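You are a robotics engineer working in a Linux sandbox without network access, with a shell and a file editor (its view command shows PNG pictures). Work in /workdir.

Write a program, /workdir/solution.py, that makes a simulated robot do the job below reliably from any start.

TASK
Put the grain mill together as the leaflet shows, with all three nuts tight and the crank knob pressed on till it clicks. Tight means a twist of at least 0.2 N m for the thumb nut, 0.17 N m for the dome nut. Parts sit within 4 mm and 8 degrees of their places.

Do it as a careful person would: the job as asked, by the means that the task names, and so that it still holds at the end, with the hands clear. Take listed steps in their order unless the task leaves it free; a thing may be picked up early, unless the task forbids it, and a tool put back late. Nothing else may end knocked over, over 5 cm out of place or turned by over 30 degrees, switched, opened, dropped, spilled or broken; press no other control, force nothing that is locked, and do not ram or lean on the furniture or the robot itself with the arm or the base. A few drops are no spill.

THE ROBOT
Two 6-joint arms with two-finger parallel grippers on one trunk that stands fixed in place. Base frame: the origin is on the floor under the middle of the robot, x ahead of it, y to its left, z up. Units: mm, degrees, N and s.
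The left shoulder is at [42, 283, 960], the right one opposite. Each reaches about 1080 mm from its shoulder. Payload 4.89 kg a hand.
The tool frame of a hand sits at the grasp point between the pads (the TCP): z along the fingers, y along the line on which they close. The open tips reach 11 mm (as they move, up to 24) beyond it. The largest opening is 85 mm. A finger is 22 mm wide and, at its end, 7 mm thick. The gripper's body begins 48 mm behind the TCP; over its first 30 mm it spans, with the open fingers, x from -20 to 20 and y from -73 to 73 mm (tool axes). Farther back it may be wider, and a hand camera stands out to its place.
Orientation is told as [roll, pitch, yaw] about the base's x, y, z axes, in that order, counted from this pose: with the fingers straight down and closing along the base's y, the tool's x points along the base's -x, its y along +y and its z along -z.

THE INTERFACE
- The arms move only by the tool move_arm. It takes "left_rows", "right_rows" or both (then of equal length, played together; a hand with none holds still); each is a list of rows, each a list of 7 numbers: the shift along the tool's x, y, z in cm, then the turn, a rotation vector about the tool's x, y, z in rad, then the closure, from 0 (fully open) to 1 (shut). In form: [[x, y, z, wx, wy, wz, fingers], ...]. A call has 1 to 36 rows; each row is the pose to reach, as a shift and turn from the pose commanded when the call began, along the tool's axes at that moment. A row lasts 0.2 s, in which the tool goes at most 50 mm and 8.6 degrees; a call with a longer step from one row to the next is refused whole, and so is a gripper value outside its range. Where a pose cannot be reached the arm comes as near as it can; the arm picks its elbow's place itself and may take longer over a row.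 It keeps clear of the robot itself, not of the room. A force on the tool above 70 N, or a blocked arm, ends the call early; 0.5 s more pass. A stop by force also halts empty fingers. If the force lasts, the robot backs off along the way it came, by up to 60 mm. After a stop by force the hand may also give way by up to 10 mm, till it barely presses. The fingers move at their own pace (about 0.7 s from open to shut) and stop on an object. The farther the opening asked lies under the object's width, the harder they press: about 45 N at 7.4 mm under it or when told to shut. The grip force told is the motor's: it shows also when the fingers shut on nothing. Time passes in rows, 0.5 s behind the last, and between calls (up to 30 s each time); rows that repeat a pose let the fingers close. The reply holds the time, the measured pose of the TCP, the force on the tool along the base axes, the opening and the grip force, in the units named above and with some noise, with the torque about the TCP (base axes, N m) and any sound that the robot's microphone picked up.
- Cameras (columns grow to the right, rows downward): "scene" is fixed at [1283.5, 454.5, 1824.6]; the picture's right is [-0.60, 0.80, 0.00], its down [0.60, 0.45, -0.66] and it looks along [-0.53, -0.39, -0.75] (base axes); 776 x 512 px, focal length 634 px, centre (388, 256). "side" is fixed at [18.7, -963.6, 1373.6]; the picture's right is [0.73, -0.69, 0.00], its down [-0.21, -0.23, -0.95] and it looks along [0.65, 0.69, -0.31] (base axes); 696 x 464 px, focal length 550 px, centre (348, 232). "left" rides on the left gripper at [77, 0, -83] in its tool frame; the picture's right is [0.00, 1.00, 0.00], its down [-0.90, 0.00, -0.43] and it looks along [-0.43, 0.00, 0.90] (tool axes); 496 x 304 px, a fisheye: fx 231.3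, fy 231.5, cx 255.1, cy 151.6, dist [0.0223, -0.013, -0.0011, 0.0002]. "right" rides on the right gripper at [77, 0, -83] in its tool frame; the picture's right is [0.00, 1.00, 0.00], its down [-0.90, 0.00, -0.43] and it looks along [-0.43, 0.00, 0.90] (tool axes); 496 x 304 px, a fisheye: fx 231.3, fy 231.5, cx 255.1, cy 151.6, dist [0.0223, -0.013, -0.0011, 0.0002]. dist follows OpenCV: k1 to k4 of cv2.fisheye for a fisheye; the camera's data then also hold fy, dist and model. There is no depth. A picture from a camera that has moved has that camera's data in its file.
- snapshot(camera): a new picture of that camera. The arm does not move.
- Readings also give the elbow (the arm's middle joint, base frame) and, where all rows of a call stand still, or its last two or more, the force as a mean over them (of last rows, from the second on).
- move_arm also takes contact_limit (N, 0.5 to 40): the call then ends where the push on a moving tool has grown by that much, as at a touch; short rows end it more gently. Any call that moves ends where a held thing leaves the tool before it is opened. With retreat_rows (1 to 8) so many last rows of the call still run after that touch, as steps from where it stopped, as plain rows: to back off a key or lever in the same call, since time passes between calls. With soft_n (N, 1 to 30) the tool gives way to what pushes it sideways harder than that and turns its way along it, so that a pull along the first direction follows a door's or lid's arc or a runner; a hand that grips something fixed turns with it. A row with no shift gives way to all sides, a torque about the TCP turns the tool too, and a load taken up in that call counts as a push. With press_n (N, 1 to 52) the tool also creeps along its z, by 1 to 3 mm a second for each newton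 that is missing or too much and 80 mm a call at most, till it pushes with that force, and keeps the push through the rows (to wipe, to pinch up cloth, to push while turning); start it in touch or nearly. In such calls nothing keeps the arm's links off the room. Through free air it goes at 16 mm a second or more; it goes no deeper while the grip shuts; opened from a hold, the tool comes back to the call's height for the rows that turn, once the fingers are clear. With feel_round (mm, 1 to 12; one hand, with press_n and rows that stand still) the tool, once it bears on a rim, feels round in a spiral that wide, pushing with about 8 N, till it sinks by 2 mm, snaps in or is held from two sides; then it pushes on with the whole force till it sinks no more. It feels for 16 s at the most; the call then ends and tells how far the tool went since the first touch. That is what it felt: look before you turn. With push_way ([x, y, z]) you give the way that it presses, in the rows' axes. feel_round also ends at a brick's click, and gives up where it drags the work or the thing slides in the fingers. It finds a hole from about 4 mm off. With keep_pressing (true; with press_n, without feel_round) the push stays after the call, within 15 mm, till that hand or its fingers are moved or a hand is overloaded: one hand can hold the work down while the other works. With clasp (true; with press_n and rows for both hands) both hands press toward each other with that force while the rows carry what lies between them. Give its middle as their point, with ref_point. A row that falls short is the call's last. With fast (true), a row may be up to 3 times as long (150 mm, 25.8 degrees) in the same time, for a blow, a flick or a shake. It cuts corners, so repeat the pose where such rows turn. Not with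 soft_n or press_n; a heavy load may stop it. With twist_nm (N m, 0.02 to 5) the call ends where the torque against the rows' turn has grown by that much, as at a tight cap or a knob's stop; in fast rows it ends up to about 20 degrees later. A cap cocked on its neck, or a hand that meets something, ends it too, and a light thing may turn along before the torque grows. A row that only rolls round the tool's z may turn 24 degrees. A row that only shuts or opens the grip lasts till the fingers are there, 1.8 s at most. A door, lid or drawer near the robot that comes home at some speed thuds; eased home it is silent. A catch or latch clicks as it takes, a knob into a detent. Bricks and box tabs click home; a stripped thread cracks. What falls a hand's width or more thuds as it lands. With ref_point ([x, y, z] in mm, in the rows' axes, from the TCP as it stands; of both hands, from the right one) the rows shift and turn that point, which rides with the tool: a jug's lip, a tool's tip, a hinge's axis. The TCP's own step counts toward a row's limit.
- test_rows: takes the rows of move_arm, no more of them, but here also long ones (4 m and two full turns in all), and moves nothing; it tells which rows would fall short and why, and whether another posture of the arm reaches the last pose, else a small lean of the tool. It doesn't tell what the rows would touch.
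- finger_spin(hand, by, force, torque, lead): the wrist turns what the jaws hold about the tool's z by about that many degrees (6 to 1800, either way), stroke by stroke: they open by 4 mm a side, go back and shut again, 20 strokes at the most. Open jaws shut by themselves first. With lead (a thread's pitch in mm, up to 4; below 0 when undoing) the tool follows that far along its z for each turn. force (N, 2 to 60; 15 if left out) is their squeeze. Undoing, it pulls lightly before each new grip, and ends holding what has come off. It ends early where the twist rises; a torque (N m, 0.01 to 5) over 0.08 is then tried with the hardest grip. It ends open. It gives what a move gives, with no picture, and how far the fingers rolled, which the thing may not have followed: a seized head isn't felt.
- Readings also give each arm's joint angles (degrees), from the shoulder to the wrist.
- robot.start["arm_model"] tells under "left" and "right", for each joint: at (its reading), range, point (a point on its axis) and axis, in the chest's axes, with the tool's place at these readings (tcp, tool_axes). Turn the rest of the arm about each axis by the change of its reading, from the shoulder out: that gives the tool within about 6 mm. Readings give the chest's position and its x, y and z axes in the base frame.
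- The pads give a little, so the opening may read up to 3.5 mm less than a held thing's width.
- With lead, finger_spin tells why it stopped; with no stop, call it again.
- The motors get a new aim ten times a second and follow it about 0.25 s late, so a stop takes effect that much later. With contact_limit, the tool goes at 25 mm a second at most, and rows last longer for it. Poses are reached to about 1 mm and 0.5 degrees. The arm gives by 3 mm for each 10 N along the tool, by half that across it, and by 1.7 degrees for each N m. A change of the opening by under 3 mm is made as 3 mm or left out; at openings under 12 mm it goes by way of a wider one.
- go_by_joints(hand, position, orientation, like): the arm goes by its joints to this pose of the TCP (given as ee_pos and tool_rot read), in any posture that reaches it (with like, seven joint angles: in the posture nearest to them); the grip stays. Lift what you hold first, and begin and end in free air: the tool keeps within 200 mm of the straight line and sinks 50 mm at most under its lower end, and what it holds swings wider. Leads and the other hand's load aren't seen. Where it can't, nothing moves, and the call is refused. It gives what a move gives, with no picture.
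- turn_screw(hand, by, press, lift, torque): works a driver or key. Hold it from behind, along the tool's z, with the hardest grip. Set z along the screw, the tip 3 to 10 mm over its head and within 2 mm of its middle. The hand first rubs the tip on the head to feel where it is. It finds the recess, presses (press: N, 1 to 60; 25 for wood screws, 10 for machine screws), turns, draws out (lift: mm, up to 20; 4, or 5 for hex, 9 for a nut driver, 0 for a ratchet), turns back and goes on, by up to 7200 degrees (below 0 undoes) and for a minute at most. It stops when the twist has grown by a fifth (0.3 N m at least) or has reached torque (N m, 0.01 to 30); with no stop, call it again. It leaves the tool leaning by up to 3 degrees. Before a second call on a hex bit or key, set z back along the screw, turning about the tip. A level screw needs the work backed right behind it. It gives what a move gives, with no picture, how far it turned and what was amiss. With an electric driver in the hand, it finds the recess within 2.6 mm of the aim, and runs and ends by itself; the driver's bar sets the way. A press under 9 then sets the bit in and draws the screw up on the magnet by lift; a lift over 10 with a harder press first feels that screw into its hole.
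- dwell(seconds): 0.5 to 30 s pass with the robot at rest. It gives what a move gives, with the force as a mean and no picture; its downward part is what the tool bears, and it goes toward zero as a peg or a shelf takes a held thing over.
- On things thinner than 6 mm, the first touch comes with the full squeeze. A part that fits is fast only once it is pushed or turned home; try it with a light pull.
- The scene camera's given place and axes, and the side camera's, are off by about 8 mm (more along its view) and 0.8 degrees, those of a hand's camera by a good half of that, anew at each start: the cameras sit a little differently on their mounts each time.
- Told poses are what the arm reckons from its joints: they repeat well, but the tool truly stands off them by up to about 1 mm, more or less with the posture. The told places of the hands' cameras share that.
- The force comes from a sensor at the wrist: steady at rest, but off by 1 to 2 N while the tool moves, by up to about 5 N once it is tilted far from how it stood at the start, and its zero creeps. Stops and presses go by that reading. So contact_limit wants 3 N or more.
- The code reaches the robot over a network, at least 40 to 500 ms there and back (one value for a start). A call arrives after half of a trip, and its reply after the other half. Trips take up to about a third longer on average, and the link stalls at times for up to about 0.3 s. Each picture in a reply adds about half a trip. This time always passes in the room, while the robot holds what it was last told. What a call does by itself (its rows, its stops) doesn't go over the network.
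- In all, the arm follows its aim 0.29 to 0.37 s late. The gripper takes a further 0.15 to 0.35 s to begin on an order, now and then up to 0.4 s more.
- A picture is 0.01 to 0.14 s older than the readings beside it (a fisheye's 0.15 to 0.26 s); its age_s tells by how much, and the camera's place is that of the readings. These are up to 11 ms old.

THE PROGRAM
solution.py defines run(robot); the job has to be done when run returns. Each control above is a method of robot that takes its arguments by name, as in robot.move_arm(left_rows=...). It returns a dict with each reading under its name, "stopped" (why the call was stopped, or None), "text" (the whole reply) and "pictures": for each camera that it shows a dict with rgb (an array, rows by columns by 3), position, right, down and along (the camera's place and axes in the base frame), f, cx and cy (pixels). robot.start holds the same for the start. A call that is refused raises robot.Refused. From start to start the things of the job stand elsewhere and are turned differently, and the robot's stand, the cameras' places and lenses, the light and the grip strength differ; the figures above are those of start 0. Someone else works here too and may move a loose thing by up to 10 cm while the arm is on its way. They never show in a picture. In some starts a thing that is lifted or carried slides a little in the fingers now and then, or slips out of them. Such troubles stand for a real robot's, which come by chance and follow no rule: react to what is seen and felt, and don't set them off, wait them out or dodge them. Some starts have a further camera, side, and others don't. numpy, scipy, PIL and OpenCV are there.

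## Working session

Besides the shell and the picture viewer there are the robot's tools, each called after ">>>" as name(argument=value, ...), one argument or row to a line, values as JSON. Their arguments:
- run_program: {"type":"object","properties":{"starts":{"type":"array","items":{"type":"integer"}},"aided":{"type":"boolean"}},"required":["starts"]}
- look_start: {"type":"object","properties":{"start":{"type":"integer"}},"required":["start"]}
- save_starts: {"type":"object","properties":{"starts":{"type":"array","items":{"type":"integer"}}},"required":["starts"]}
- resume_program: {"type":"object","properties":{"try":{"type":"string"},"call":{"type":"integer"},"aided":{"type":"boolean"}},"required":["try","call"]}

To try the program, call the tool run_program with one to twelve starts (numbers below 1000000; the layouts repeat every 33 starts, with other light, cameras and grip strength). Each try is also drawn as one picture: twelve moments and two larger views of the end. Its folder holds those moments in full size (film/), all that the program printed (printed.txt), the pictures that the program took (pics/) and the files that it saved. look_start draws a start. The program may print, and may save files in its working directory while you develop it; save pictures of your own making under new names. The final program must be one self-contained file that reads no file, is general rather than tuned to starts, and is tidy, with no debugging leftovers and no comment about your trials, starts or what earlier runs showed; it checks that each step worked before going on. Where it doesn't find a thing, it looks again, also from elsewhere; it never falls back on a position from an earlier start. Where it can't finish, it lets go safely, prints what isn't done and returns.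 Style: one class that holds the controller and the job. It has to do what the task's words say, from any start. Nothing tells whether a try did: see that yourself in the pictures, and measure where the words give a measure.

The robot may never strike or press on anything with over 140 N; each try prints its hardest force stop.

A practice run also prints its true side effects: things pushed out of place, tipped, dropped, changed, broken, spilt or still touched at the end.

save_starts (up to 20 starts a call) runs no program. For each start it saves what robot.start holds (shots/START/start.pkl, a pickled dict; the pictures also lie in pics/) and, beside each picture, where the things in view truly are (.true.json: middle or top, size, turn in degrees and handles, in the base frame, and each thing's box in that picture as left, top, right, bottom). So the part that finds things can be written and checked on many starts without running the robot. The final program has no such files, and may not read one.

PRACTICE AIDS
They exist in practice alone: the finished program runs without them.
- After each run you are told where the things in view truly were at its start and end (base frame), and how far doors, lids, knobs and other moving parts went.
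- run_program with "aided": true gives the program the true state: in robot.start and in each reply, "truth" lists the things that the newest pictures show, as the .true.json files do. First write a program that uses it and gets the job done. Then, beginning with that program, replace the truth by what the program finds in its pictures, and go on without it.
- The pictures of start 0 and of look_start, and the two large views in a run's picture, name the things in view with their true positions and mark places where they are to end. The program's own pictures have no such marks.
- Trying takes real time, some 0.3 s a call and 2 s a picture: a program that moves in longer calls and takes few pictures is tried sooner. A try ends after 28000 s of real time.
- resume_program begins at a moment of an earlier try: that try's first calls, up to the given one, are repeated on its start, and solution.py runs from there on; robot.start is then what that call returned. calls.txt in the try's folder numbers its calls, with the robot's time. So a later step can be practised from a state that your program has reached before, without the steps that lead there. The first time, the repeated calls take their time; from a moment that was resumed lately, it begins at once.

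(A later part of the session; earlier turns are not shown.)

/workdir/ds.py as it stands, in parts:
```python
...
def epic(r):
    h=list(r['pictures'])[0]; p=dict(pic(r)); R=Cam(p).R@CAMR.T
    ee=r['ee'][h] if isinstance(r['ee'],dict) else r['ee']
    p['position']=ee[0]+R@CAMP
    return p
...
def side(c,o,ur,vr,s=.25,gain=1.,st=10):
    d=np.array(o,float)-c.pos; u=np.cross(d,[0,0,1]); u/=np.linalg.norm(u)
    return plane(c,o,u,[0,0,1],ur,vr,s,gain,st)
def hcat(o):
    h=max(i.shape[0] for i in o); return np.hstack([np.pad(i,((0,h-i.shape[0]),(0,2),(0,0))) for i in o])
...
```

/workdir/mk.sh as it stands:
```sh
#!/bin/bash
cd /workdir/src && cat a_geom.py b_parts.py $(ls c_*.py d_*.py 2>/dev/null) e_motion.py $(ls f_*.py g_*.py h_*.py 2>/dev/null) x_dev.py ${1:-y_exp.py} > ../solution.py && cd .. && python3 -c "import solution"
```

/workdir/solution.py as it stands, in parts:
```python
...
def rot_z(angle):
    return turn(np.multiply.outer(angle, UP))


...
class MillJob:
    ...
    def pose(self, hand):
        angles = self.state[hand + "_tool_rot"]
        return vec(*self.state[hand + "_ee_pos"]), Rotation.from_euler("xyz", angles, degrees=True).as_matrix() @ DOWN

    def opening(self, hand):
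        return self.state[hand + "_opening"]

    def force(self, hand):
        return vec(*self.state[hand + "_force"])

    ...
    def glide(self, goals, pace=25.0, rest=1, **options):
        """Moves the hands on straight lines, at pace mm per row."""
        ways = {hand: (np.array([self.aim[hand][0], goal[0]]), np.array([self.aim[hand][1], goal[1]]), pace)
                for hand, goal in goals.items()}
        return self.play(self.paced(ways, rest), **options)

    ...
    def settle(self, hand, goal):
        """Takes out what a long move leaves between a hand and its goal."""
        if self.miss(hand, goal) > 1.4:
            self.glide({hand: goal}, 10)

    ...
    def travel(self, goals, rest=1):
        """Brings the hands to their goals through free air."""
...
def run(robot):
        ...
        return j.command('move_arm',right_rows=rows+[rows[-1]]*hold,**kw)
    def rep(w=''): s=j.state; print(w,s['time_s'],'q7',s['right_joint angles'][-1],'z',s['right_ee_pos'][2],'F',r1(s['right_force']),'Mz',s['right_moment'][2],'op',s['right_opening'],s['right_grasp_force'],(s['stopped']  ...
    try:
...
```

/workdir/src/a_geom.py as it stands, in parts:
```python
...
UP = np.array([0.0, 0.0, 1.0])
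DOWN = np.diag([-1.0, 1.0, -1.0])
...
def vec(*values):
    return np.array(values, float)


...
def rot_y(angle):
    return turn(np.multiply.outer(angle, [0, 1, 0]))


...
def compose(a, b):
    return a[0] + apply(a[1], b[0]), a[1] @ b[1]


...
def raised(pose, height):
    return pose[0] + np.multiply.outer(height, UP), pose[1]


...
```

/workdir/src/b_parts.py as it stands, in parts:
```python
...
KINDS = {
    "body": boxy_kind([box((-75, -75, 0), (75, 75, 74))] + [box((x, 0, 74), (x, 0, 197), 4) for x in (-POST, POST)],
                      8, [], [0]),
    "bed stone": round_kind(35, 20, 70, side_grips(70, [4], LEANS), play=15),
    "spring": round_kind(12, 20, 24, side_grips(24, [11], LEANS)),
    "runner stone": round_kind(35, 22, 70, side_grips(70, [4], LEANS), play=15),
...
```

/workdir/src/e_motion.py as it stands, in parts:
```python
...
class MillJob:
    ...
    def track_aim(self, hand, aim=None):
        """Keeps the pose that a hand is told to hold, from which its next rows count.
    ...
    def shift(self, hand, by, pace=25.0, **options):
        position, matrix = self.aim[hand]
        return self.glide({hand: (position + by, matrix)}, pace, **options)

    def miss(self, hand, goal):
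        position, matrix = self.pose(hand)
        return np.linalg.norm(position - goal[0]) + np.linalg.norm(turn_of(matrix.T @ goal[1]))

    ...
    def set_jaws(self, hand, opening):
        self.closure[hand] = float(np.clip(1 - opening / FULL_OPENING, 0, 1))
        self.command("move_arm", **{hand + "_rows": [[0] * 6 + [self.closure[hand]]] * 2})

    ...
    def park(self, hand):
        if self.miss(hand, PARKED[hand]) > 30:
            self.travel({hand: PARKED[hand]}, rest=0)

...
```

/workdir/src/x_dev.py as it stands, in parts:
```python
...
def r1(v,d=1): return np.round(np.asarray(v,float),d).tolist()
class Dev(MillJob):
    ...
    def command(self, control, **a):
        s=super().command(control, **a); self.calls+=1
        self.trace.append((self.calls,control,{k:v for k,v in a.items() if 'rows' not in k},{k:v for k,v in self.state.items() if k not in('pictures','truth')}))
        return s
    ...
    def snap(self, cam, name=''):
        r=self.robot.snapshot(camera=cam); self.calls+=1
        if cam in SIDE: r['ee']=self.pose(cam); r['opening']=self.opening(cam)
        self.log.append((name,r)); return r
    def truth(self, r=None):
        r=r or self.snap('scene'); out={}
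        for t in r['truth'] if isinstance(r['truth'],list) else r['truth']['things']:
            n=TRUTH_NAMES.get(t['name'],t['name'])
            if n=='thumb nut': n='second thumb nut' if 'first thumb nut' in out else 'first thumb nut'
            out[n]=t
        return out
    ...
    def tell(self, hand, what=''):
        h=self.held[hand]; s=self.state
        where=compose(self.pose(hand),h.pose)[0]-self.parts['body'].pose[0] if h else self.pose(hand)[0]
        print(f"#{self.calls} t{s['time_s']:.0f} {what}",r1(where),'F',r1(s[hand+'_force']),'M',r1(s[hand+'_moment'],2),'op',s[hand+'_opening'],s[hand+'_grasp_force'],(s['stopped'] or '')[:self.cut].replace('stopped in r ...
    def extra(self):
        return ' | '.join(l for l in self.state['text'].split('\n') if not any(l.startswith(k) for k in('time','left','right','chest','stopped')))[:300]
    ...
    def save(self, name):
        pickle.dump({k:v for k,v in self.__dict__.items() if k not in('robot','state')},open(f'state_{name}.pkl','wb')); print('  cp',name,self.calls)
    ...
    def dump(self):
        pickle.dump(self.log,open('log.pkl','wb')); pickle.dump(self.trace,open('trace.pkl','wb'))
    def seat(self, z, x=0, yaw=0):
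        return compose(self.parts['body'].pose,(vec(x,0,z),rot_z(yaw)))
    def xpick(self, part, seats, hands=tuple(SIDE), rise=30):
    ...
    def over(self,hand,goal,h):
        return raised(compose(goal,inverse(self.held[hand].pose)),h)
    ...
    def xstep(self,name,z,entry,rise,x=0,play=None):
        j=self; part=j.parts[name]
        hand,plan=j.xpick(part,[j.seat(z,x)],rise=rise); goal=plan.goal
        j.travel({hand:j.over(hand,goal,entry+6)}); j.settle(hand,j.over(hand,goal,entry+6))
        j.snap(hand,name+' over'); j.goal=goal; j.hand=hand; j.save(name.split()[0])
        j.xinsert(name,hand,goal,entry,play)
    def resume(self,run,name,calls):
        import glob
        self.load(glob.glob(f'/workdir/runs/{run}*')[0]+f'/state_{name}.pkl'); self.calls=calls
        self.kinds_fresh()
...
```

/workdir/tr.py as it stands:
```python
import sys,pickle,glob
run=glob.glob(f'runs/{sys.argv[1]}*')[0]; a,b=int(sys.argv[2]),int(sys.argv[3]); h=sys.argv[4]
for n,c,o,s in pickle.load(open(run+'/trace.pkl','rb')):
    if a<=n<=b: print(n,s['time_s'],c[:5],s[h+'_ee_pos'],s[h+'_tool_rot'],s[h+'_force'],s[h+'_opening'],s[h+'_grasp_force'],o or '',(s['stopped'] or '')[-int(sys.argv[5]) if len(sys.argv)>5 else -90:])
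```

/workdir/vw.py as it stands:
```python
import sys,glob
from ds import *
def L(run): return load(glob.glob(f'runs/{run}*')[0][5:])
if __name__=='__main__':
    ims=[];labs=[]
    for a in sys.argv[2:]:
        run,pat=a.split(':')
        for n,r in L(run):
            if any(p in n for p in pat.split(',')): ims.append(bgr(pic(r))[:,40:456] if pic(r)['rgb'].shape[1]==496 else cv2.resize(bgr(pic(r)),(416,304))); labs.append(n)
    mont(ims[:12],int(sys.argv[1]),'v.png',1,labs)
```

>>> resume_program(
  try="012_start9",
  call=116,
  aided=true,
)

```text
start 9: the program ran to its end; ended at 461 s after 17 calls; force stops 0; side effects: none; picture: runs/013_start9/film.png
truly, at the start (base frame, mm): mill body middle [669.0, -82.0, 1013.0], turned -93.0 degrees; bed stone middle [638.0, 456.0, 933.0], turned 108.0 degrees; mill spring middle [775.0, -390.0, 933.0], turned -90.0 degrees; runner stone middle [618.0, 235.0, 934.0], turned 23.0 degrees; mill spindle middle [772.0, 197.0, 1011.0], turned -92.0 degrees; feed cone middle [775.0, -340.0, 934.0], turned -90.0 degrees; stone casing middle [775.0, 281.0, 948.0], turned -85.0 degrees; grain hopper middle [768.0, 420.0, 951.0], turned -68.0 degrees; mill bridge middle [700.0, -213.0, 938.0], turned 0.0 degrees; bronze bushing middle [790.0, -279.0, 932.0], turned 25.0 degrees; nylon collar middle [675.0, -390.0, 933.0], turned -90.0 degrees; mill crank middle [690.0, -270.0, 948.0], turned 0.0 degrees; flour tray middle [676.0, 96.0, 946.0], turned 178.0 degrees; thumb nut middle [664.0, -318.0, 930.0], turned 47.0 degrees; thumb nut middle [625.0, -392.0, 930.0], turned -90.0 degrees; dome nut middle [725.0, -390.0, 933.0], turned -90.0 degrees
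truly, at the end (base frame, mm): mill body middle [668.0, -83.0, 1013.0], turned -93.0 degrees; runner stone middle [669.0, -84.0, 1021.0], turned -3.0 degrees; mill spindle middle [668.0, -83.0, 1061.0], turned -93.0 degrees; feed cone middle [669.0, -83.0, 1043.0], turned 27.0 degrees; stone casing middle [669.0, -83.0, 1015.0], turned -120.0 degrees; grain hopper middle [670.0, -83.0, 1062.0], turned -108.0 degrees; mill bridge middle [669.0, -84.0, 1096.0], turned 87.0 degrees; bronze bushing middle [790.0, -279.0, 932.0], turned 25.0 degrees; nylon collar middle [675.0, -390.0, 933.0], turned -90.0 degrees; mill crank middle [690.0, -270.0, 948.0], turned 0.0 degrees; flour tray middle [676.0, 96.0, 946.0], turned 178.0 degrees; thumb nut middle [665.0, -145.0, 1107.0], turned -30.0 degrees; thumb nut middle [625.0, -392.0, 930.0], turned -90.0 degrees; dome nut middle [725.0, -390.0, 933.0], turned -90.0 degrees; crank knob middle [725.0, -335.0, 946.0], turned -90.0 degrees; crank board middle [700.0, -305.0, 925.0], turned -90.0 degrees
truly, parts that move: kitchen scale tare button slides from 0 (shut) to 2 (open) mm: -0 at the start, -0 to -0 on the way, -0 at the end
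back 435.9 q7 -18.1 z 1130.8 F [0.2, -0.1, 0.3] Mz -0.02 op 39.6 0.0 
zero 437.4 q7 -18.0 z 1130.8 F [0.3, -0.1, 0.4] Mz -0.03 op 39.6 0.1 
grip 439.2 q7 -18.0 z 1130.8 F [0.4, -0.6, 0.7] Mz 0.0 op 26.0 20.3 
 441.0 q7 -14.3 z 1130.8 F [0.4, 0.0, 0.0] Mz 0.07 op 26.0 21.4 
 442.7 q7 -10.3 z 1130.8 F [0.0, -0.4, -0.1] Mz 0.08 op 26.0 20.7 
 444.4 q7 -6.4 z 1130.8 F [-0.3, 0.6, 0.1] Mz 0.1 op 26.0 21.0 
 446.2 q7 -2.5 z 1130.8 F [-0.3, 0.8, -0.2] Mz 0.1 op 26.0 21.2 
 447.9 q7 1.5 z 1130.8 F [-0.2, -1.0, 0.3] Mz 0.08 op 26.0 21.2 
 449.7 q7 5.5 z 1130.8 F [0.5, 0.3, 0.3] Mz 0.09 op 26.0 21.0 
 451.4 q7 9.4 z 1130.8 F [-0.7, 0.4, -0.5] Mz 0.11 op 26.0 21.0 
 453.2 q7 13.6 z 1130.8 F [0.7, 0.2, -0.1] Mz 0.11 op 26.0 21.1 
 454.9 q7 17.5 z 1130.7 F [-0.4, 0.2, -0.4] Mz 0.09 op 26.0 20.5 
 456.7 q7 21.7 z 1130.7 F [-0.1, 0.4, 0.2] Mz 0.09 op 26.0 21.4 
  truth first thumb nut ([-4.0, -63.0, 192.0], [185.0, 200.0], -27.0, 0)
  truth second thumb nut ([-44.0, -310.0, 15.0], [8.0, 23.0], -90.0, 0)
more 459.6 q7 61.5 z 1130.7 F [-0.2, 0.5, 0.0] Mz 0.09 op 26.0 20.6 
  truth first thumb nut ([-4.0, -63.0, 192.0], [185.0, 200.0], -30.0, 0)
  truth second thumb nut ([-44.0, -310.0, 15.0], [8.0, 23.0], -90.0, 0)
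open 461.2 q7 62.1 z 1130.8 F [-0.4, 0.0, 0.1] Mz -0.03 op 40.5 0.0
```

```bash
cd /workdir && cat >> src/x_dev.py <<'EOF'
    def roll(self,h,a,step=20,hold=1,d=(0,0,0),**kw):
        n=max(1,int(np.ceil(abs(a)/step)))
        rows=[list(vec(*d)*k/n/10)+[0,0,np.radians(a)*k/n,self.closure[h]] for k in range(1,n+1)]
        s=self.command('move_arm',**{h+'_rows':rows+[rows[-1]]*hold},**kw); self.track_aim(h); return s
    def rep(self,h,w='',cut=110):
        s=self.state; print(w,'q7',s[h+'_joint angles'][-1],'z',round(s[h+'_ee_pos'][2]-915,1),'F',r1(s[h+'_force']),'Mz',s[h+'_moment'][2],'op',s[h+'_opening'],s[h+'_grasp_force'],(s['stopped'] or '')[:cut].replace('stopped in row','STOP'),self.extra())
    def nuts(self,h):
        T=self.truth(self.snap(h)); print('   nuts',[(t['yaw'],t['foot_top_z'][0]-915) for n,t in T.items() if 'nut' in n and t['centre'][2]>1000],[(n,T[n]['yaw'],T[n]['centre'][:2]) for n in('body','crank') if n in T and T[n]['centre'][2]>1000])
EOF
cat > src/y_exp.py <<'EOF'
def run(robot):
    j=Dev(robot); j.resume('012','nut',116); h='right'; j.track_aim(h); j.closure[h]=1-39.6/85.3
    try:
        j.held[h]=None
        j.roll(h,-250); j.set_jaws(h,0); j.rep(h,'grip')
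        for tw in(.1,.14,.18):
            j.roll(h,40,3,0,twist_nm=tw); j.rep(h,f'tw{tw}'); 
        j.nuts(h)
        j.roll(h,60,20,0); j.rep(h,'fast'); j.nuts(h)
        j.command('dwell',seconds=3); j.rep(h,'dwell')
        for k in range(3): j.roll(h,0,hold=3,d=(0,0,1.5)); j.rep(h,'push')
        j.roll(h,0,hold=3,d=(0,0,-4.5)); j.set_jaws(h,40); j.rep(h,'open')
        j.command('finger_spin',hand=h,by=200,force=60,lead=1.25,torque=.6); j.rep(h,'spin60'); j.nuts(h)
        j.command('finger_spin',hand=h,by=200,force=60,torque=.6); j.rep(h,'spin60'); j.nuts(h)
    finally: j.dump()
EOF
./mk.sh
```

```text
(no output)
```

>>> resume_program(
  try="012_start9",
  call=116,
  aided=true,
)

```text
start 9: the program ran to its end; ended at 495 s after 18 calls; force stops 0; side effects: none; picture: runs/014_start9/film.png
truly, at the start (base frame, mm): mill body middle [669.0, -82.0, 1013.0], turned -93.0 degrees; bed stone middle [638.0, 456.0, 933.0], turned 108.0 degrees; mill spring middle [775.0, -390.0, 933.0], turned -90.0 degrees; runner stone middle [618.0, 235.0, 934.0], turned 23.0 degrees; mill spindle middle [772.0, 197.0, 1011.0], turned -92.0 degrees; feed cone middle [775.0, -340.0, 934.0], turned -90.0 degrees; stone casing middle [775.0, 281.0, 948.0], turned -85.0 degrees; grain hopper middle [768.0, 420.0, 951.0], turned -68.0 degrees; mill bridge middle [700.0, -213.0, 938.0], turned 0.0 degrees; bronze bushing middle [790.0, -279.0, 932.0], turned 25.0 degrees; nylon collar middle [675.0, -390.0, 933.0], turned -90.0 degrees; mill crank middle [690.0, -270.0, 948.0], turned 0.0 degrees; flour tray middle [676.0, 96.0, 946.0], turned 178.0 degrees; thumb nut middle [664.0, -318.0, 930.0], turned 47.0 degrees; thumb nut middle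 [625.0, -392.0, 930.0], turned -90.0 degrees; dome nut middle [725.0, -390.0, 933.0], turned -90.0 degrees
truly, at the end (base frame, mm): mill body middle [668.0, -84.0, 1013.0], turned -94.0 degrees; runner stone middle [668.0, -85.0, 1021.0], turned -3.0 degrees; mill spindle middle [668.0, -84.0, 1061.0], turned -93.0 degrees; feed cone middle [668.0, -84.0, 1043.0], turned 26.0 degrees; stone casing middle [668.0, -83.0, 1015.0], turned -121.0 degrees; grain hopper middle [669.0, -83.0, 1063.0], turned -108.0 degrees; mill bridge middle [669.0, -85.0, 1096.0], turned 86.0 degrees; bronze bushing middle [790.0, -279.0, 932.0], turned 25.0 degrees; nylon collar middle [675.0, -390.0, 933.0], turned -90.0 degrees; mill crank middle [690.0, -270.0, 948.0], turned 0.0 degrees; flour tray middle [676.0, 96.0, 946.0], turned 178.0 degrees; thumb nut middle [664.0, -146.0, 1107.0], turned -50.0 degrees; thumb nut middle [625.0, -392.0, 930.0], turned -90.0 degrees; dome nut middle [725.0, -390.0, 933.0], turned -90.0 degrees; crank knob middle [725.0, -335.0, 946.0], turned -90.0 degrees; crank board middle [700.0, -305.0, 925.0], turned -90.0 degrees
truly, parts that move: kitchen scale tare button slides from 0 (shut) to 2 (open) mm: -0 at the start, -0 to -0 on the way, -0 at the end
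grip q7 -118.1 z 216.1 F [-1.2, -0.7, 0.7] Mz -0.02 op 26.0 20.8  
tw0.1 q7 -116.8 z 216.1 F [0.1, 0.7, 0.2] Mz -0.16 op 26.0 20.6 STOP 3 (right hand): the torque grew by the amount asked; the commanded pose is now the measured one 
tw0.14 q7 -114.5 z 216.1 F [0.2, 0.3, 0.4] Mz -0.16 op 26.0 21.1 STOP 3 (right hand): the torque grew by the amount asked; the commanded pose is now the measured one 
tw0.18 q7 -111.0 z 216.1 F [-0.5, 0.1, 0.0] Mz -0.15 op 26.0 20.7 STOP 4 (right hand): the torque grew by the amount asked; the commanded pose is now the measured one 
   nuts [(-10.0, 185.0)] [('body', -93.0, [668.0, -83.0])]
fast q7 -51.6 z 216.1 F [0.6, 0.3, -0.2] Mz 0.16 op 26.0 20.9  
   nuts [(-20.0, 185.0)] [('body', -93.0, [668.0, -83.0])]
dwell q7 -51.4 z 216.2 F [0.4, 0.8, -0.1] Mz 0.03 op 26.0 20.7  
push q7 -51.4 z 216.1 F [0.5, 0.4, 2.5] Mz 0.02 op 26.0 20.8  
push q7 -51.4 z 216.1 F [-0.4, 0.3, 6.8] Mz 0.01 op 26.0 20.9  
push q7 -51.4 z 216.1 F [-0.3, 0.3, 8.3] Mz -0.02 op 26.0 20.8  
open q7 -51.4 z 216.1 F [-0.1, 0.0, 0.0] Mz -0.03 op 39.6 0.0  
spin60 q7 148.5 z 216.1 F [-0.2, -0.1, -0.2] Mz 0.0 op 39.6 0.0  fingers rolled: 200.0 | strokes: 2
   nuts [(-38.0, 185.0)] [('body', -93.0, [668.0, -84.0])]
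spin60 q7 -11.9 z 216.5 F [-0.5, 0.0, 0.1] Mz -0.03 op 39.6 0.0  fingers rolled: 200.0 | strokes: 3
   nuts [(-50.0, 185.0)] [('body', -94.0, [668.0, -84.0])]
```

```bash
cd /workdir && cat > src/y_exp.py <<'EOF'
def run(robot):
    j=Dev(robot); j.resume('012','nut',116); h='right'; j.track_aim(h); j.closure[h]=1-39.6/85.3
    def q(): return j.state['right_joint angles'][-1]
    try:
        j.held[h]=None
        for tw,st in((.16,3),(.18,3),(.2,3),(.2,15),(.23,15)):
            j.roll(h,-110-q()); j.set_jaws(h,0); 
            j.roll(h,st*12,st,0,twist_nm=tw); print(tw,st,q()+110,j.state['right_moment'][2],(j.state['stopped'] or '')[:18]); j.set_jaws(h,40)
        j.nuts(h)
        j.roll(h,-110-q()); j.shift(h,16*UP); j.set_jaws(h,13); j.rep(h,'above')
        j.shift(h,-12*UP,1.2,contact_limit=4); j.rep(h,'touch',20)
        for N in(20,35,50):
            j.roll(h,0,hold=6,press_n=N,keep_pressing=True); j.rep(h,f'press{N}')
            j.roll(h,40,4,0,press_n=N,keep_pressing=True); j.rep(h,'roll'); j.nuts(h)
        j.shift(h,25*UP); j.rep(h,'up'); j.nuts(h)
    finally: j.dump()
EOF
./mk.sh
```

```text
(no output)
```

>>> resume_program(
  try="012_start9",
  call=116,
  aided=true,
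)

```text
start 9: the program ran to its end; ended at 496 s after 36 calls; force stops 0; side effects: none; picture: runs/015_start9/film.png
truly, at the start (base frame, mm): mill body middle [669.0, -82.0, 1013.0], turned -93.0 degrees; bed stone middle [638.0, 456.0, 933.0], turned 108.0 degrees; mill spring middle [775.0, -390.0, 933.0], turned -90.0 degrees; runner stone middle [618.0, 235.0, 934.0], turned 23.0 degrees; mill spindle middle [772.0, 197.0, 1011.0], turned -92.0 degrees; feed cone middle [775.0, -340.0, 934.0], turned -90.0 degrees; stone casing middle [775.0, 281.0, 948.0], turned -85.0 degrees; grain hopper middle [768.0, 420.0, 951.0], turned -68.0 degrees; mill bridge middle [700.0, -213.0, 938.0], turned 0.0 degrees; bronze bushing middle [790.0, -279.0, 932.0], turned 25.0 degrees; nylon collar middle [675.0, -390.0, 933.0], turned -90.0 degrees; mill crank middle [690.0, -270.0, 948.0], turned 0.0 degrees; flour tray middle [676.0, 96.0, 946.0], turned 178.0 degrees; thumb nut middle [664.0, -318.0, 930.0], turned 47.0 degrees; thumb nut middle [625.0, -392.0, 930.0], turned -90.0 degrees; dome nut middle [725.0, -390.0, 933.0], turned -90.0 degrees
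truly, at the end (base frame, mm): mill body middle [667.0, -84.0, 1013.0], turned -94.0 degrees; runner stone middle [667.0, -85.0, 1021.0], turned -4.0 degrees; mill spindle middle [666.0, -84.0, 1061.0], turned -94.0 degrees; feed cone middle [667.0, -84.0, 1043.0], turned 25.0 degrees; stone casing middle [667.0, -83.0, 1015.0], turned -121.0 degrees; grain hopper middle [667.0, -83.0, 1063.0], turned -108.0 degrees; mill bridge middle [667.0, -85.0, 1096.0], turned 86.0 degrees; bronze bushing middle [790.0, -279.0, 932.0], turned 25.0 degrees; nylon collar middle [675.0, -390.0, 933.0], turned -90.0 degrees; mill crank middle [690.0, -270.0, 948.0], turned 0.0 degrees; flour tray middle [676.0, 96.0, 946.0], turned 178.0 degrees; thumb nut middle [662.0, -146.0, 1107.0], turned -59.0 degrees; thumb nut middle [625.0, -392.0, 930.0], turned -90.0 degrees; dome nut middle [725.0, -390.0, 933.0], turned -90.0 degrees; crank knob middle [725.0, -335.0, 946.0], turned -90.0 degrees; crank board middle [700.0, -305.0, 925.0], turned -90.0 degrees
truly, parts that move: kitchen scale tare button slides from 0 (shut) to 2 (open) mm: -0 at the start, -0 to -0 on the way, -0 at the end
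0.16 3 1.9000000000000057 -0.17 stopped in row 3 (
0.18 3 6.599999999999994 -0.09 stopped in row 3 (
0.2 3 35.599999999999994 0.13 
0.2 15 24.400000000000006 -0.13 stopped in row 3 (
0.23 15 179.6 0.14 
   nuts [(-33.0, 185.0)] [('body', -93.0, [668.0, -83.0])]
above q7 -110.3 z 231.7 F [0.0, -0.2, 0.1] Mz -0.02 op 12.3 0.0  
touch q7 -110.3 z 223.5 F [-0.4, 0.1, 1.2] Mz -0.03 op 12.3 0.1 STOP 11 (r 
press20 q7 -110.3 z 223.3 F [-0.3, -0.6, 19.4] Mz -0.01 op 12.3 0.0  
roll q7 -70.5 z 223.3 F [4.2, 4.1, 20.2] Mz 0.1 op 13.6 0.9  
   nuts [(-35.0, 185.0)] [('body', -93.0, [668.0, -83.0])]
press35 q7 -70.3 z 223.1 F [2.7, 3.4, 34.4] Mz 0.04 op 14.1 1.9  
roll q7 -30.9 z 223.3 F [13.2, 5.1, 35.5] Mz 0.21 op 14.3 1.8  
   nuts [(-47.0, 185.0)] [('body', -93.0, [668.0, -83.0])]
press50 q7 -30.6 z 223.2 F [11.9, 5.5, 49.3] Mz 0.07 op 14.7 3.4  
roll q7 9.0 z 223.1 F [19.5, -3.4, 49.6] Mz 0.31 op 15.2 4.0  
   nuts [(-59.0, 185.0)] [('body', -94.0, [668.0, -83.0])]
up q7 9.5 z 223.5 F [1.0, -0.5, 0.5] Mz -0.01 op 12.8 0.3 STOP 4 (right hand): the held thing left the tool; the commanded pose is now the measured one 
   nuts [(-59.0, 185.0)] [('body', -94.0, [667.0, -84.0])]
```

```bash
cd /workdir
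cat >> src/x_dev.py <<'EOF'
    def q7(self,h): return self.state[h+'_joint angles'][-1]
    def strokes(self,h,width,n=12,pitch=1.25,tw=.12):
        j=self; op,cl=1-(width+9)/85.3,1-(width-3)/85.3
        F0=j.force(h)
        for k in range(n):
            back=-160-j.q7(h); nb=int(np.ceil(abs(back)/23))
            rows=[[0]*6+[op]]+[[0,0,0,0,0,np.radians(back)*i/nb,op] for i in range(1,nb+1)]
            rows+=[rows[-1],rows[-1][:6]+[cl]]
            j.command('move_arm',**{h+'_rows':rows}); j.closure[h]=cl
            Fg=j.force(h)
            s=j.roll(h,320,22,0,d=(0,0,pitch*320/360),twist_nm=tw)
            print('  st',k,j.state['time_s'],r1(Fg),r1(j.force(h)),j.state[h+'_moment'][2],j.opening(h),j.state[h+'_grasp_force'],round(j.q7(h)),round(j.pose(h)[0][2]-915,1),(s or '')[:18])
            if s: return
EOF
cat > src/y_exp.py <<'EOF'
def run(robot):
    j=Dev(robot); j.resume('012','nut',152); h='right'; j.track_aim(h); j.closure[h]=1-13/85.3
    try:
        j.held[h]=None
        j.parts['body'].pose=(vec(667,-84,915),rot_z(-94)); j.parts['first thumb nut'].pose=j.seat(185,62)
        name='second thumb nut'; part=j.parts[name]
        hand,plan=j.xpick(part,[j.seat(185,-62)],rise=30); goal=plan.goal
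        j.travel({hand:j.over(hand,goal,18)}); j.settle(hand,j.over(hand,goal,18))
        j.glide({hand:j.over(hand,goal,0)},1.0,contact_limit=4); j.tell(hand,'touch')
        j.roll(h,160-j.q7(h),22,0,d=(0,0,1)); j.rep(h,'first')
        j.held[h]=None; part.pose=goal
        j.strokes(h,26); j.nuts(h)
        j.set_jaws(h,36); j.shift(h,18*UP); j.roll(h,-j.q7(h)); j.set_jaws(h,0)
        j.shift(h,-14*UP,1.2,contact_limit=4); j.rep(h,'touch',20)
        for k in range(3):
            j.roll(h,0,hold=6,press_n=48,keep_pressing=True)
            j.roll(h,30,3,0,press_n=48,twist_nm=.28); j.rep(h,'roll',50); j.nuts(h)
        j.shift(h,25*UP); j.track_aim(h)
        T=j.truth(j.snap(h)); j.parts['body'].pose=(vec(*T['bridge']['centre'][:2],915),rot_z(T['body']['yaw'])); j.save('nuts')
        j.xstep('bushing',175.5,60,70)
        j.xstep('collar',194,41,50)
    finally: j.dump()
EOF
./mk.sh; tail -2 runs/015*/calls.txt
```

```text
151 495.4 s move_arm
152 495.4 s snapshot
```

>>> resume_program(
  try="015_start9",
  call=152,
  aided=true,
)

```text
start 9: the program ran to its end; ended at 646 s after 59 calls; force stops 0; side effects: none; picture: runs/016_start9/film.png
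truly, at the start (base frame, mm): mill body middle [669.0, -82.0, 1013.0], turned -93.0 degrees; bed stone middle [638.0, 456.0, 933.0], turned 108.0 degrees; mill spring middle [775.0, -390.0, 933.0], turned -90.0 degrees; runner stone middle [618.0, 235.0, 934.0], turned 23.0 degrees; mill spindle middle [772.0, 197.0, 1011.0], turned -92.0 degrees; feed cone middle [775.0, -340.0, 934.0], turned -90.0 degrees; stone casing middle [775.0, 281.0, 948.0], turned -85.0 degrees; grain hopper middle [768.0, 420.0, 951.0], turned -68.0 degrees; mill bridge middle [700.0, -213.0, 938.0], turned 0.0 degrees; bronze bushing middle [790.0, -279.0, 932.0], turned 25.0 degrees; nylon collar middle [675.0, -390.0, 933.0], turned -90.0 degrees; mill crank middle [690.0, -270.0, 948.0], turned 0.0 degrees; flour tray middle [676.0, 96.0, 946.0], turned 178.0 degrees; thumb nut middle [664.0, -318.0, 930.0], turned 47.0 degrees; thumb nut middle [625.0, -392.0, 930.0], turned -90.0 degrees; dome nut middle [725.0, -390.0, 933.0], turned -90.0 degrees
truly, at the end (base frame, mm): mill body middle [667.0, -83.0, 1013.0], turned -95.0 degrees; runner stone middle [667.0, -84.0, 1021.0], turned -4.0 degrees; mill spindle middle [668.0, -84.0, 1062.0], turned -94.0 degrees; feed cone middle [667.0, -83.0, 1043.0], turned 25.0 degrees; stone casing middle [667.0, -83.0, 1015.0], turned -122.0 degrees; grain hopper middle [668.0, -83.0, 1062.0], turned -109.0 degrees; mill bridge middle [668.0, -84.0, 1096.0], turned 85.0 degrees; bronze bushing middle [668.0, -84.0, 1101.0], turned 40.0 degrees; nylon collar middle [668.0, -84.0, 1120.0], turned -65.0 degrees; mill crank middle [690.0, -270.0, 948.0], turned 0.0 degrees; flour tray middle [676.0, 96.0, 946.0], turned 178.0 degrees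; thumb nut middle [662.0, -145.0, 1107.0], turned -59.0 degrees; thumb nut middle [672.0, -21.0, 1109.0], turned -53.0 degrees; dome nut middle [725.0, -390.0, 933.0], turned -90.0 degrees; crank knob middle [725.0, -335.0, 946.0], turned -90.0 degrees; sponge middle [880.0, -120.0, 931.0]
truly, parts that move: kitchen scale tare button slides from 0 (shut) to 2 (open) mm: -0 at the start, -0 to -0 on the way, -0 at the end
second thumb nut right lean 0 score -19.4 cpu 0.0
   op 26.0 20.6
#158 t511 touch [4.4, 61.9, 195.2] F [-0.6, 0.5, 0.5] M [0.0, 0.13, -0.01] op 26.0 20.5 STOP 11 (right hand): th 
first q7 159.6 z 223.8 F [-1.6, -1.0, 1.2] Mz -0.02 op 26.0 21.0  
  st 0 524.6 [-0.2, -0.4, 0.0] [0.9, 3.5, 0.6] 0.0 26.0 20.0 161 222.3 
  st 1 534.5 [-0.7, 1.0, 2.3] [0.1, 1.1, 3.2] -0.01 26.0 20.2 160 221.5 
  st 2 545.6 [-0.3, 0.2, -0.5] [-0.4, 0.2, 0.1] 0.02 26.0 19.9 160 220.1 
  st 3 556.8 [2.0, 3.7, 0.1] [0.9, 2.3, 0.8] 0.05 26.0 20.8 160 218.9 
  st 4 567.2 [-0.6, 0.0, -0.2] [-1.0, 0.5, 0.6] -0.11 26.0 20.4 52 217.7 stopped in row 12 
   nuts [(-60.0, 185.0), (36.0, 187.0)] [('body', -95.0, [667.0, -83.0])]
touch q7 -0.1 z 225.6 F [-0.1, -0.1, 1.0] Mz -0.02 op 0.0 10.9 STOP 13 (r 
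roll q7 29.5 z 225.2 F [1.7, -0.2, 47.0] Mz 0.05 op 0.0 11.0  
   nuts [(-60.0, 185.0), (7.0, 187.0)] [('body', -95.0, [667.0, -83.0])]
roll q7 59.4 z 225.3 F [2.1, -0.8, 49.0] Mz 0.06 op 0.0 11.2  
   nuts [(-59.0, 185.0), (-23.0, 187.0)] [('body', -95.0, [667.0, -83.0])]
roll q7 89.6 z 225.2 F [0.9, 0.1, 47.1] Mz 0.06 op 0.0 11.0  
   nuts [(-59.0, 185.0), (-53.0, 187.0)] [('body', -95.0, [667.0, -83.0])]
  cp nuts 186
bushing right lean 0 score -20.6 cpu 0.0
   op 23.1 20.2
  cp bushing 192
#195 t618 seat [0.1, -0.2, 176.8] F [-0.8, -0.1, 0.7] M [0.0, -0.1, -0.02] op 23.1 21.4 STOP 13 (right hand): th 
  truth bushing ([0.0, 0.0, 186.0], [176.0, 196.0], 40.0, 1)
  cp bushing_done 199
collar right lean 0 score -24.4 cpu 0.0
   op 19.1 20.6
  cp collar 204
#207 t643 seat [0.2, -0.2, 195.8] F [-0.5, -0.5, 1.3] M [0.08, -0.07, -0.03] op 19.1 20.7 STOP 13 (right hand): th 
  truth collar ([0.0, 0.0, 205.0], [195.0, 215.0], -65.0, 1)
  cp collar_done 211
```

```bash
cd /workdir && cat > src/y_exp.py <<'EOF'
def run(robot):
    j=Dev(robot); j.resume('016','collar_done',211); h='right'
    try:
        j.closure[h]=1-36/85.3
        g=compose(j.seat(187,-62),KINDS['thumb nut'].grips[0].pose)
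        j.travel({h:raised(g,20)}); j.settle(h,raised(g,20)); j.glide({h:g},8)
        j.strokes(h,26,4,tw=.16); j.nuts(h)
        j.set_jaws(h,36); j.roll(h,-100-j.q7(h)); j.set_jaws(h,0)
        j.roll(h,60,5,0,twist_nm=.16); j.rep(h,'again',20); j.nuts(h)
        j.set_jaws(h,36); j.shift(h,18*UP); j.roll(h,-100-j.q7(h)); j.set_jaws(h,0)
        j.shift(h,-14*UP,1.2,contact_limit=4); j.rep(h,'touch',20)
        for k in range(3):
            j.roll(h,0,hold=6,press_n=50,keep_pressing=True)
            s=j.roll(h,40,4,0,press_n=50,twist_nm=.32); j.rep(h,'roll',20); j.nuts(h)
            if s: break
        j.shift(h,25*UP); j.track_aim(h)
        T=j.truth(j.snap(h)); j.parts['body'].pose=(vec(*T['spindle']['centre'][:2],915),rot_z(T['spindle']['yaw'])); j.save('nuts')
        j.xstep('crank',215,20,30,x=45)
        name='dome nut'; part=j.parts[name]
        hand,plan=j.xpick(part,[j.seat(225,0)],rise=30); goal=plan.goal
        j.travel({hand:j.over(hand,goal,16)}); j.settle(hand,j.over(hand,goal,16)); j.snap(h,'dome over'); j.goal=goal; j.save('dome')
        j.glide({hand:j.over(hand,goal,-2)},1.0,contact_limit=4); j.tell(hand,'touch')
        j.roll(h,160-j.q7(h),22,0,d=(0,0,1)); j.rep(h,'first'); j.nuts(h)
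        j.held[h]=None; part.pose=goal
        j.strokes(h,24,1,tw=.16); j.nuts(h)
        j.strokes(h,24,1,tw=.16); j.nuts(h)
        j.save('end')
    finally: j.dump()
EOF
./mk.sh
```

```text
(no output)
```

>>> resume_program(
  try="016_start9",
  call=211,
  aided=true,
)

```text
start 9: the program ran to its end; ended at 778 s after 55 calls; force stops 0; side effects: mill top nut is still touched; picture: runs/017_start9/film.png
truly, at the start (base frame, mm): mill body middle [669.0, -82.0, 1013.0], turned -93.0 degrees; bed stone middle [638.0, 456.0, 933.0], turned 108.0 degrees; mill spring middle [775.0, -390.0, 933.0], turned -90.0 degrees; runner stone middle [618.0, 235.0, 934.0], turned 23.0 degrees; mill spindle middle [772.0, 197.0, 1011.0], turned -92.0 degrees; feed cone middle [775.0, -340.0, 934.0], turned -90.0 degrees; stone casing middle [775.0, 281.0, 948.0], turned -85.0 degrees; grain hopper middle [768.0, 420.0, 951.0], turned -68.0 degrees; mill bridge middle [700.0, -213.0, 938.0], turned 0.0 degrees; bronze bushing middle [790.0, -279.0, 932.0], turned 25.0 degrees; nylon collar middle [675.0, -390.0, 933.0], turned -90.0 degrees; mill crank middle [690.0, -270.0, 948.0], turned 0.0 degrees; flour tray middle [676.0, 96.0, 946.0], turned 178.0 degrees; thumb nut middle [664.0, -318.0, 930.0], turned 47.0 degrees; thumb nut middle [625.0, -392.0, 930.0], turned -90.0 degrees; dome nut middle [725.0, -390.0, 933.0], turned -90.0 degrees
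truly, at the end (base frame, mm): mill body middle [668.0, -83.0, 1013.0], turned -95.0 degrees; runner stone middle [667.0, -83.0, 1021.0], turned -146.0 degrees; mill spindle middle [667.0, -83.0, 1061.0], turned 119.0 degrees; feed cone middle [667.0, -83.0, 1043.0], turned -117.0 degrees; stone casing middle [668.0, -83.0, 1015.0], turned -122.0 degrees; grain hopper middle [668.0, -83.0, 1061.0], turned -110.0 degrees; mill bridge middle [668.0, -83.0, 1095.0], turned 84.0 degrees; bronze bushing middle [668.0, -83.0, 1100.0], turned 39.0 degrees; nylon collar middle [667.0, -83.0, 1120.0], turned -66.0 degrees; mill crank middle [645.0, -42.0, 1140.0], turned 119.0 degrees; flour tray middle [676.0, 96.0, 946.0], turned 178.0 degrees; thumb nut middle [662.0, -145.0, 1107.0], turned -59.0 degrees; thumb nut middle [674.0, -21.0, 1108.0], turned 119.0 degrees; dome nut middle [667.0, -83.0, 1153.0], turned -59.0 degrees; crank knob middle [725.0, -335.0, 946.0], turned -90.0 degrees; sponge middle [880.0, -120.0, 931.0]
truly, parts that move: kitchen scale tare button slides from 0 (shut) to 2 (open) mm: -0 at the start, -0 to -0 on the way, -0 at the end
  st 0 668.7 [-0.4, 2.2, 0.6] [-0.1, 4.1, 0.1] 0.08 26.0 20.8 160 214.2 
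  st 1 677.4 [1.9, 2.9, 0.0] [-0.3, 0.7, 0.4] -0.1 26.0 20.5 -75 213.9 stopped in row 5 (
   nuts [(-59.0, 185.0), (-69.0, 186.0)] [('body', -95.0, [668.0, -83.0])]
again q7 -40.4 z 213.8 F [-0.3, 0.6, 0.5] Mz 0.1 op 26.0 19.9  
   nuts [(-59.0, 185.0), (-128.0, 185.0)] [('body', -95.0, [668.0, -83.0])]
touch q7 -99.7 z 223.8 F [-0.7, -0.3, 1.5] Mz -0.03 op 0.0 17.0 STOP 11 (r 
roll q7 -60.0 z 223.4 F [-0.5, 2.4, 49.9] Mz 0.1 op 0.0 11.6  
   nuts [(-59.0, 185.0), (-167.0, 185.0)] [('body', -95.0, [668.0, -83.0])]
roll q7 -20.2 z 223.3 F [1.6, 1.1, 50.9] Mz 0.13 op 0.0 11.0  
   nuts [(-59.0, 185.0), (154.0, 185.0)] [('body', -95.0, [668.0, -83.0])]
roll q7 19.6 z 223.2 F [-0.7, -2.1, 49.9] Mz 0.17 op 0.0 10.7  
   nuts [(-59.0, 185.0), (119.0, 185.0)] [('body', -95.0, [668.0, -83.0])]
  cp nuts 239
crank right lean 15 score -21.2 cpu 0.0
   op 22.0 20.9
  cp crank 245
#247 t735 seat [-4.4, -44.7, 215.7] F [-0.8, -0.2, 1.9] M [-0.02, -0.07, -0.05] op 22.0 21.8 STOP 10 (right hand): th 
  truth crank ([-6.0, -48.0, 225.0], [202.0, 247.0], -97.0, 8)
  cp crank_done 251
dome nut right lean 0 score -21.7 cpu 0.0
   op 24.0 21.0
  cp dome 257
#258 t756 touch [-0.2, -0.1, 229.3] F [-0.4, -0.5, 0.8] M [0.05, -0.12, -0.03] op 24.0 20.3 STOP 16 (right hand): th 
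first q7 159.5 z 256.5 F [-0.6, -0.6, 2.8] Mz -0.01 op 24.0 21.1  
   nuts [(-59.0, 185.0), (119.0, 185.0), (-141.0, 229.0)] [('body', -95.0, [668.0, -83.0]), ('crank', -108.0, [653.0, -127.0])]
  st 0 767.3 [-0.6, -0.6, 0.2] [-1.6, -0.3, 1.0] -0.01 24.0 20.4 160 255.0 
   nuts [(-59.0, 185.0), (119.0, 185.0), (-100.0, 229.0)] [('body', -95.0, [668.0, -83.0]), ('crank', 151.0, [627.0, -60.0])]
  st 0 777.6 [-0.1, 0.7, -0.5] [0.1, 0.0, 2.4] -0.01 24.0 20.2 160 254.1 
   nuts [(-59.0, 185.0), (119.0, 185.0), (-59.0, 228.0)] [('body', -95.0, [668.0, -83.0]), ('crank', 119.0, [645.0, -42.0])]
  cp end 266
```

```bash
cd /workdir
cat > src/y_exp.py <<'EOF'
def run(robot):
    j=Dev(robot); j.resume('017','end',266); h='right'; l='left'
    try:
        c=vec(667,-83,915); j.parts['crank'].pose=(c+rot_z(119)@vec(45,0,210),rot_z(119))
        j.set_jaws(h,34)
        a=rot_z(119-17); R=a@rot_y(45)@rot_z(180)@DOWN
        tip=c+a@vec(84,0,212); g=(tip-R[:,2]*24.3,R)
        j.closure[l]=1
        j.travel({l:(g[0]+a@vec(70,0,30),R)}); j.tell(l,'pre')
        j.glide({l:g},10,contact_limit=6); j.tell(l,'stop'); print(j.miss(l,g)); j.snap(l,'stop')
        for k in range(3):
            j.strokes(h,24,2,pitch=1,tw=.16); j.nuts(l)
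        for k in range(4):
            j.set_jaws(h,34); j.roll(h,-150-j.q7(h)); j.set_jaws(h,0)
            s=j.roll(h,120,8,0,twist_nm=.26); j.rep(h,'hard',20); print('   L',j.force(l)); j.nuts(l)
            if s: break
        j.set_jaws(h,34); j.glide({l:(g[0]+a@vec(70,0,30),R)}); j.park(l)
        j.save('end')
    finally: j.dump()
EOF
./mk.sh
```

```text
(no output)
```

>>> resume_program(
  try="017_start9",
  call=266,
  aided=true,
)

```text
start 9: the program ran to its end; ended at 894 s after 42 calls; force stops 0; side effects: none; picture: runs/018_start9/film.png
truly, at the start (base frame, mm): mill body middle [669.0, -82.0, 1013.0], turned -93.0 degrees; bed stone middle [638.0, 456.0, 933.0], turned 108.0 degrees; mill spring middle [775.0, -390.0, 933.0], turned -90.0 degrees; runner stone middle [618.0, 235.0, 934.0], turned 23.0 degrees; mill spindle middle [772.0, 197.0, 1011.0], turned -92.0 degrees; feed cone middle [775.0, -340.0, 934.0], turned -90.0 degrees; stone casing middle [775.0, 281.0, 948.0], turned -85.0 degrees; grain hopper middle [768.0, 420.0, 951.0], turned -68.0 degrees; mill bridge middle [700.0, -213.0, 938.0], turned 0.0 degrees; bronze bushing middle [790.0, -279.0, 932.0], turned 25.0 degrees; nylon collar middle [675.0, -390.0, 933.0], turned -90.0 degrees; mill crank middle [690.0, -270.0, 948.0], turned 0.0 degrees; flour tray middle [676.0, 96.0, 946.0], turned 178.0 degrees; thumb nut middle [664.0, -318.0, 930.0], turned 47.0 degrees; thumb nut middle [625.0, -392.0, 930.0], turned -90.0 degrees; dome nut middle [725.0, -390.0, 933.0], turned -90.0 degrees
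truly, at the end (base frame, mm): mill body middle [667.0, -83.0, 1013.0], turned -95.0 degrees; runner stone middle [667.0, -83.0, 1021.0], turned -154.0 degrees; mill spindle middle [667.0, -83.0, 1062.0], turned 113.0 degrees; feed cone middle [667.0, -83.0, 1043.0], turned -125.0 degrees; stone casing middle [668.0, -83.0, 1015.0], turned -123.0 degrees; grain hopper middle [668.0, -83.0, 1061.0], turned -110.0 degrees; mill bridge middle [668.0, -83.0, 1095.0], turned 84.0 degrees; bronze bushing middle [667.0, -82.0, 1100.0], turned 39.0 degrees; nylon collar middle [667.0, -82.0, 1120.0], turned -64.0 degrees; mill crank middle [646.0, -42.0, 1145.0], turned 117.0 degrees; flour tray middle [676.0, 96.0, 946.0], turned 178.0 degrees; thumb nut middle [661.0, -145.0, 1107.0], turned -59.0 degrees; thumb nut middle [673.0, -21.0, 1108.0], turned 119.0 degrees; dome nut middle [666.0, -82.0, 1149.0], turned 54.0 degrees; crank knob middle [725.0, -335.0, 946.0], turned -90.0 degrees; sponge middle [880.0, -120.0, 931.0]
#268 t783 pre [631.7, 84.4, 1173.4] F [0.0, 1.2, -0.4] M [-0.18, -0.04, 0.04] op 0.0 17.2  
#269 t787 stop [646.4, 16.1, 1142.9] F [-0.2, 1.1, 0.3] M [-0.1, -0.03, 0.08] op 0.0 17.1  
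1.7291072807003585
  st 0 796.8 [-0.8, -0.5, 0.3] [-0.8, -0.4, 0.4] -0.01 24.0 20.0 160 253.0 
  st 1 806.5 [-0.5, -0.4, 0.3] [-0.8, -0.1, -0.3] 0.01 24.0 20.8 160 251.4 
   nuts [(-59.0, 185.0), (119.0, 185.0), (23.0, 226.0)] [('body', -95.0, [668.0, -83.0]), ('crank', 116.0, [648.0, -41.0])]
  st 0 816.3 [-0.6, 0.4, 0.2] [-0.4, -0.1, -0.5] 0.0 24.0 20.2 160 250.8 
  st 1 826.2 [-0.5, -0.5, 0.1] [-0.8, -0.8, -0.2] 0.0 24.0 20.3 160 250.2 
   nuts [(-59.0, 185.0), (119.0, 185.0), (109.0, 224.0)] [('body', -95.0, [668.0, -83.0]), ('crank', 117.0, [647.0, -42.0])]
  st 0 836.0 [0.1, -0.2, -0.2] [-0.3, 0.2, 0.1] 0.01 24.0 20.2 160 249.4 
  st 1 843.8 [-0.3, -0.8, 0.1] [-0.7, 0.3, 0.7] -0.04 24.0 20.6 -60 248.6 stopped in row 6 (
   nuts [(-59.0, 185.0), (119.0, 185.0), (74.0, 223.0)] [('body', -95.0, [668.0, -83.0]), ('crank', 129.0, [638.0, -48.0])]
hard q7 -30.5 z 248.5 F [-0.3, -0.5, 0.1] Mz 0.14 op 24.0 21.3  
   L [1.9 1.5 1. ]
   nuts [(-59.0, 185.0), (119.0, 185.0), (57.0, 223.0)] [('body', -95.0, [668.0, -83.0]), ('crank', 117.0, [646.0, -43.0])]
hard q7 -30.1 z 248.4 F [-1.3, 0.3, 0.4] Mz 0.15 op 24.0 20.9  
   L [1.9 1.5 0.8]
   nuts [(-59.0, 185.0), (119.0, 185.0), (55.0, 223.0)] [('body', -95.0, [668.0, -83.0]), ('crank', 117.0, [646.0, -43.0])]
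hard q7 -30.4 z 248.1 F [-1.9, 0.6, 0.4] Mz 0.13 op 24.0 21.1  
   L [1.8 1.3 1.2]
   nuts [(-59.0, 185.0), (119.0, 185.0), (54.0, 223.0)] [('body', -95.0, [667.0, -83.0]), ('crank', 117.0, [646.0, -42.0])]
hard q7 -30.3 z 248.6 F [-2.1, 0.3, 0.7] Mz 0.14 op 24.0 21.0  
   L [1.8 0.9 1.9]
   nuts [(-59.0, 185.0), (119.0, 185.0), (54.0, 223.0)] [('body', -95.0, [667.0, -83.0]), ('crank', 117.0, [646.0, -43.0])]
  cp end 308
```

```bash
cd /workdir && python3 - <<'EOF'
from vw import *
o=[]
for n,r in L('018')[:1]+L('018')[-1:]:
    c=Cam(epic(r)); o.append(side(c,(666.5,-82.5,915+223),(-30,30),(-35,40),.2,1.2,5))
for n,r in L('017'):
    if n=='dome over': o.append(cv2.resize(bgr(pic(r))[130:255,195:315],None,fx=3,fy=3,interpolation=cv2.INTER_CUBIC))
n,r=L('018')[-1]; o.append(bgr(pic(r))[:,100:400])
cv2.imwrite('v.png',hcat(o))
EOF
```

```text
(no output)
```

View /workdir/v.png

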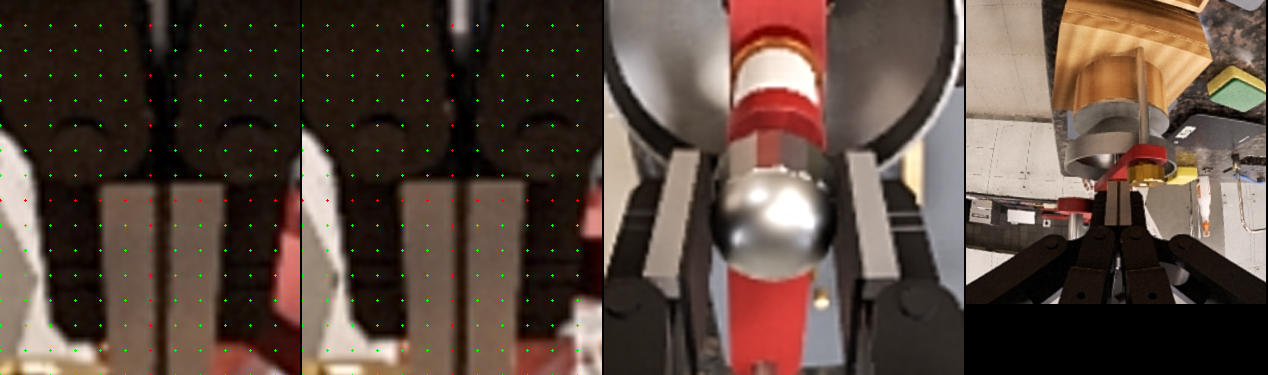

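```bash
cd /workdir && tail -5 runs/018*/calls.txt; cat > src/y_exp.py <<'EOF'
def run(robot):
    j=Dev(robot); j.resume('018','end',305); h='right'; l='left'
    try:
        j.track_aim(h); j.track_aim(l); j.closure[l]=1
        j.set_jaws(h,34); j.roll(h,-120-j.q7(h)); p=j.aim[h][0].copy(); R=j.aim[h][1]
        top=(vec(666.4,-82.3,915+244+24.3+3),R)
        j.glide({h:(vec(*p[:2],top[0][2]),R)}); print(p)
        for w in(0,13,17,21):
            j.set_jaws(h,w); j.shift(h,-16*UP,1.2,contact_limit=4); print(w,j.opening(h),round(j.pose(h)[0][2]-915-24.3,1),bool(j.state['stopped']))
            if w in(0,17,21):
                j.roll(h,0,hold=6,press_n=45,keep_pressing=True); j.rep(h,'  press')
                j.roll(h,40,4,0,press_n=45,twist_nm=.3); j.rep(h,'  roll',20); print('   L',j.force(l)); j.nuts(l)
            j.glide({h:(vec(*p[:2],top[0][2]),j.aim[h][1])}); j.track_aim(h); j.glide({h:(vec(*p[:2],top[0][2]),j.aim[h][1])})
    finally: j.dump()
EOF
./mk.sh
```

```text
304 886.5 s move_arm
305 886.6 s snapshot
306 888.2 s move_arm
307 890.1 s move_arm
308 893.7 s move_arm
```

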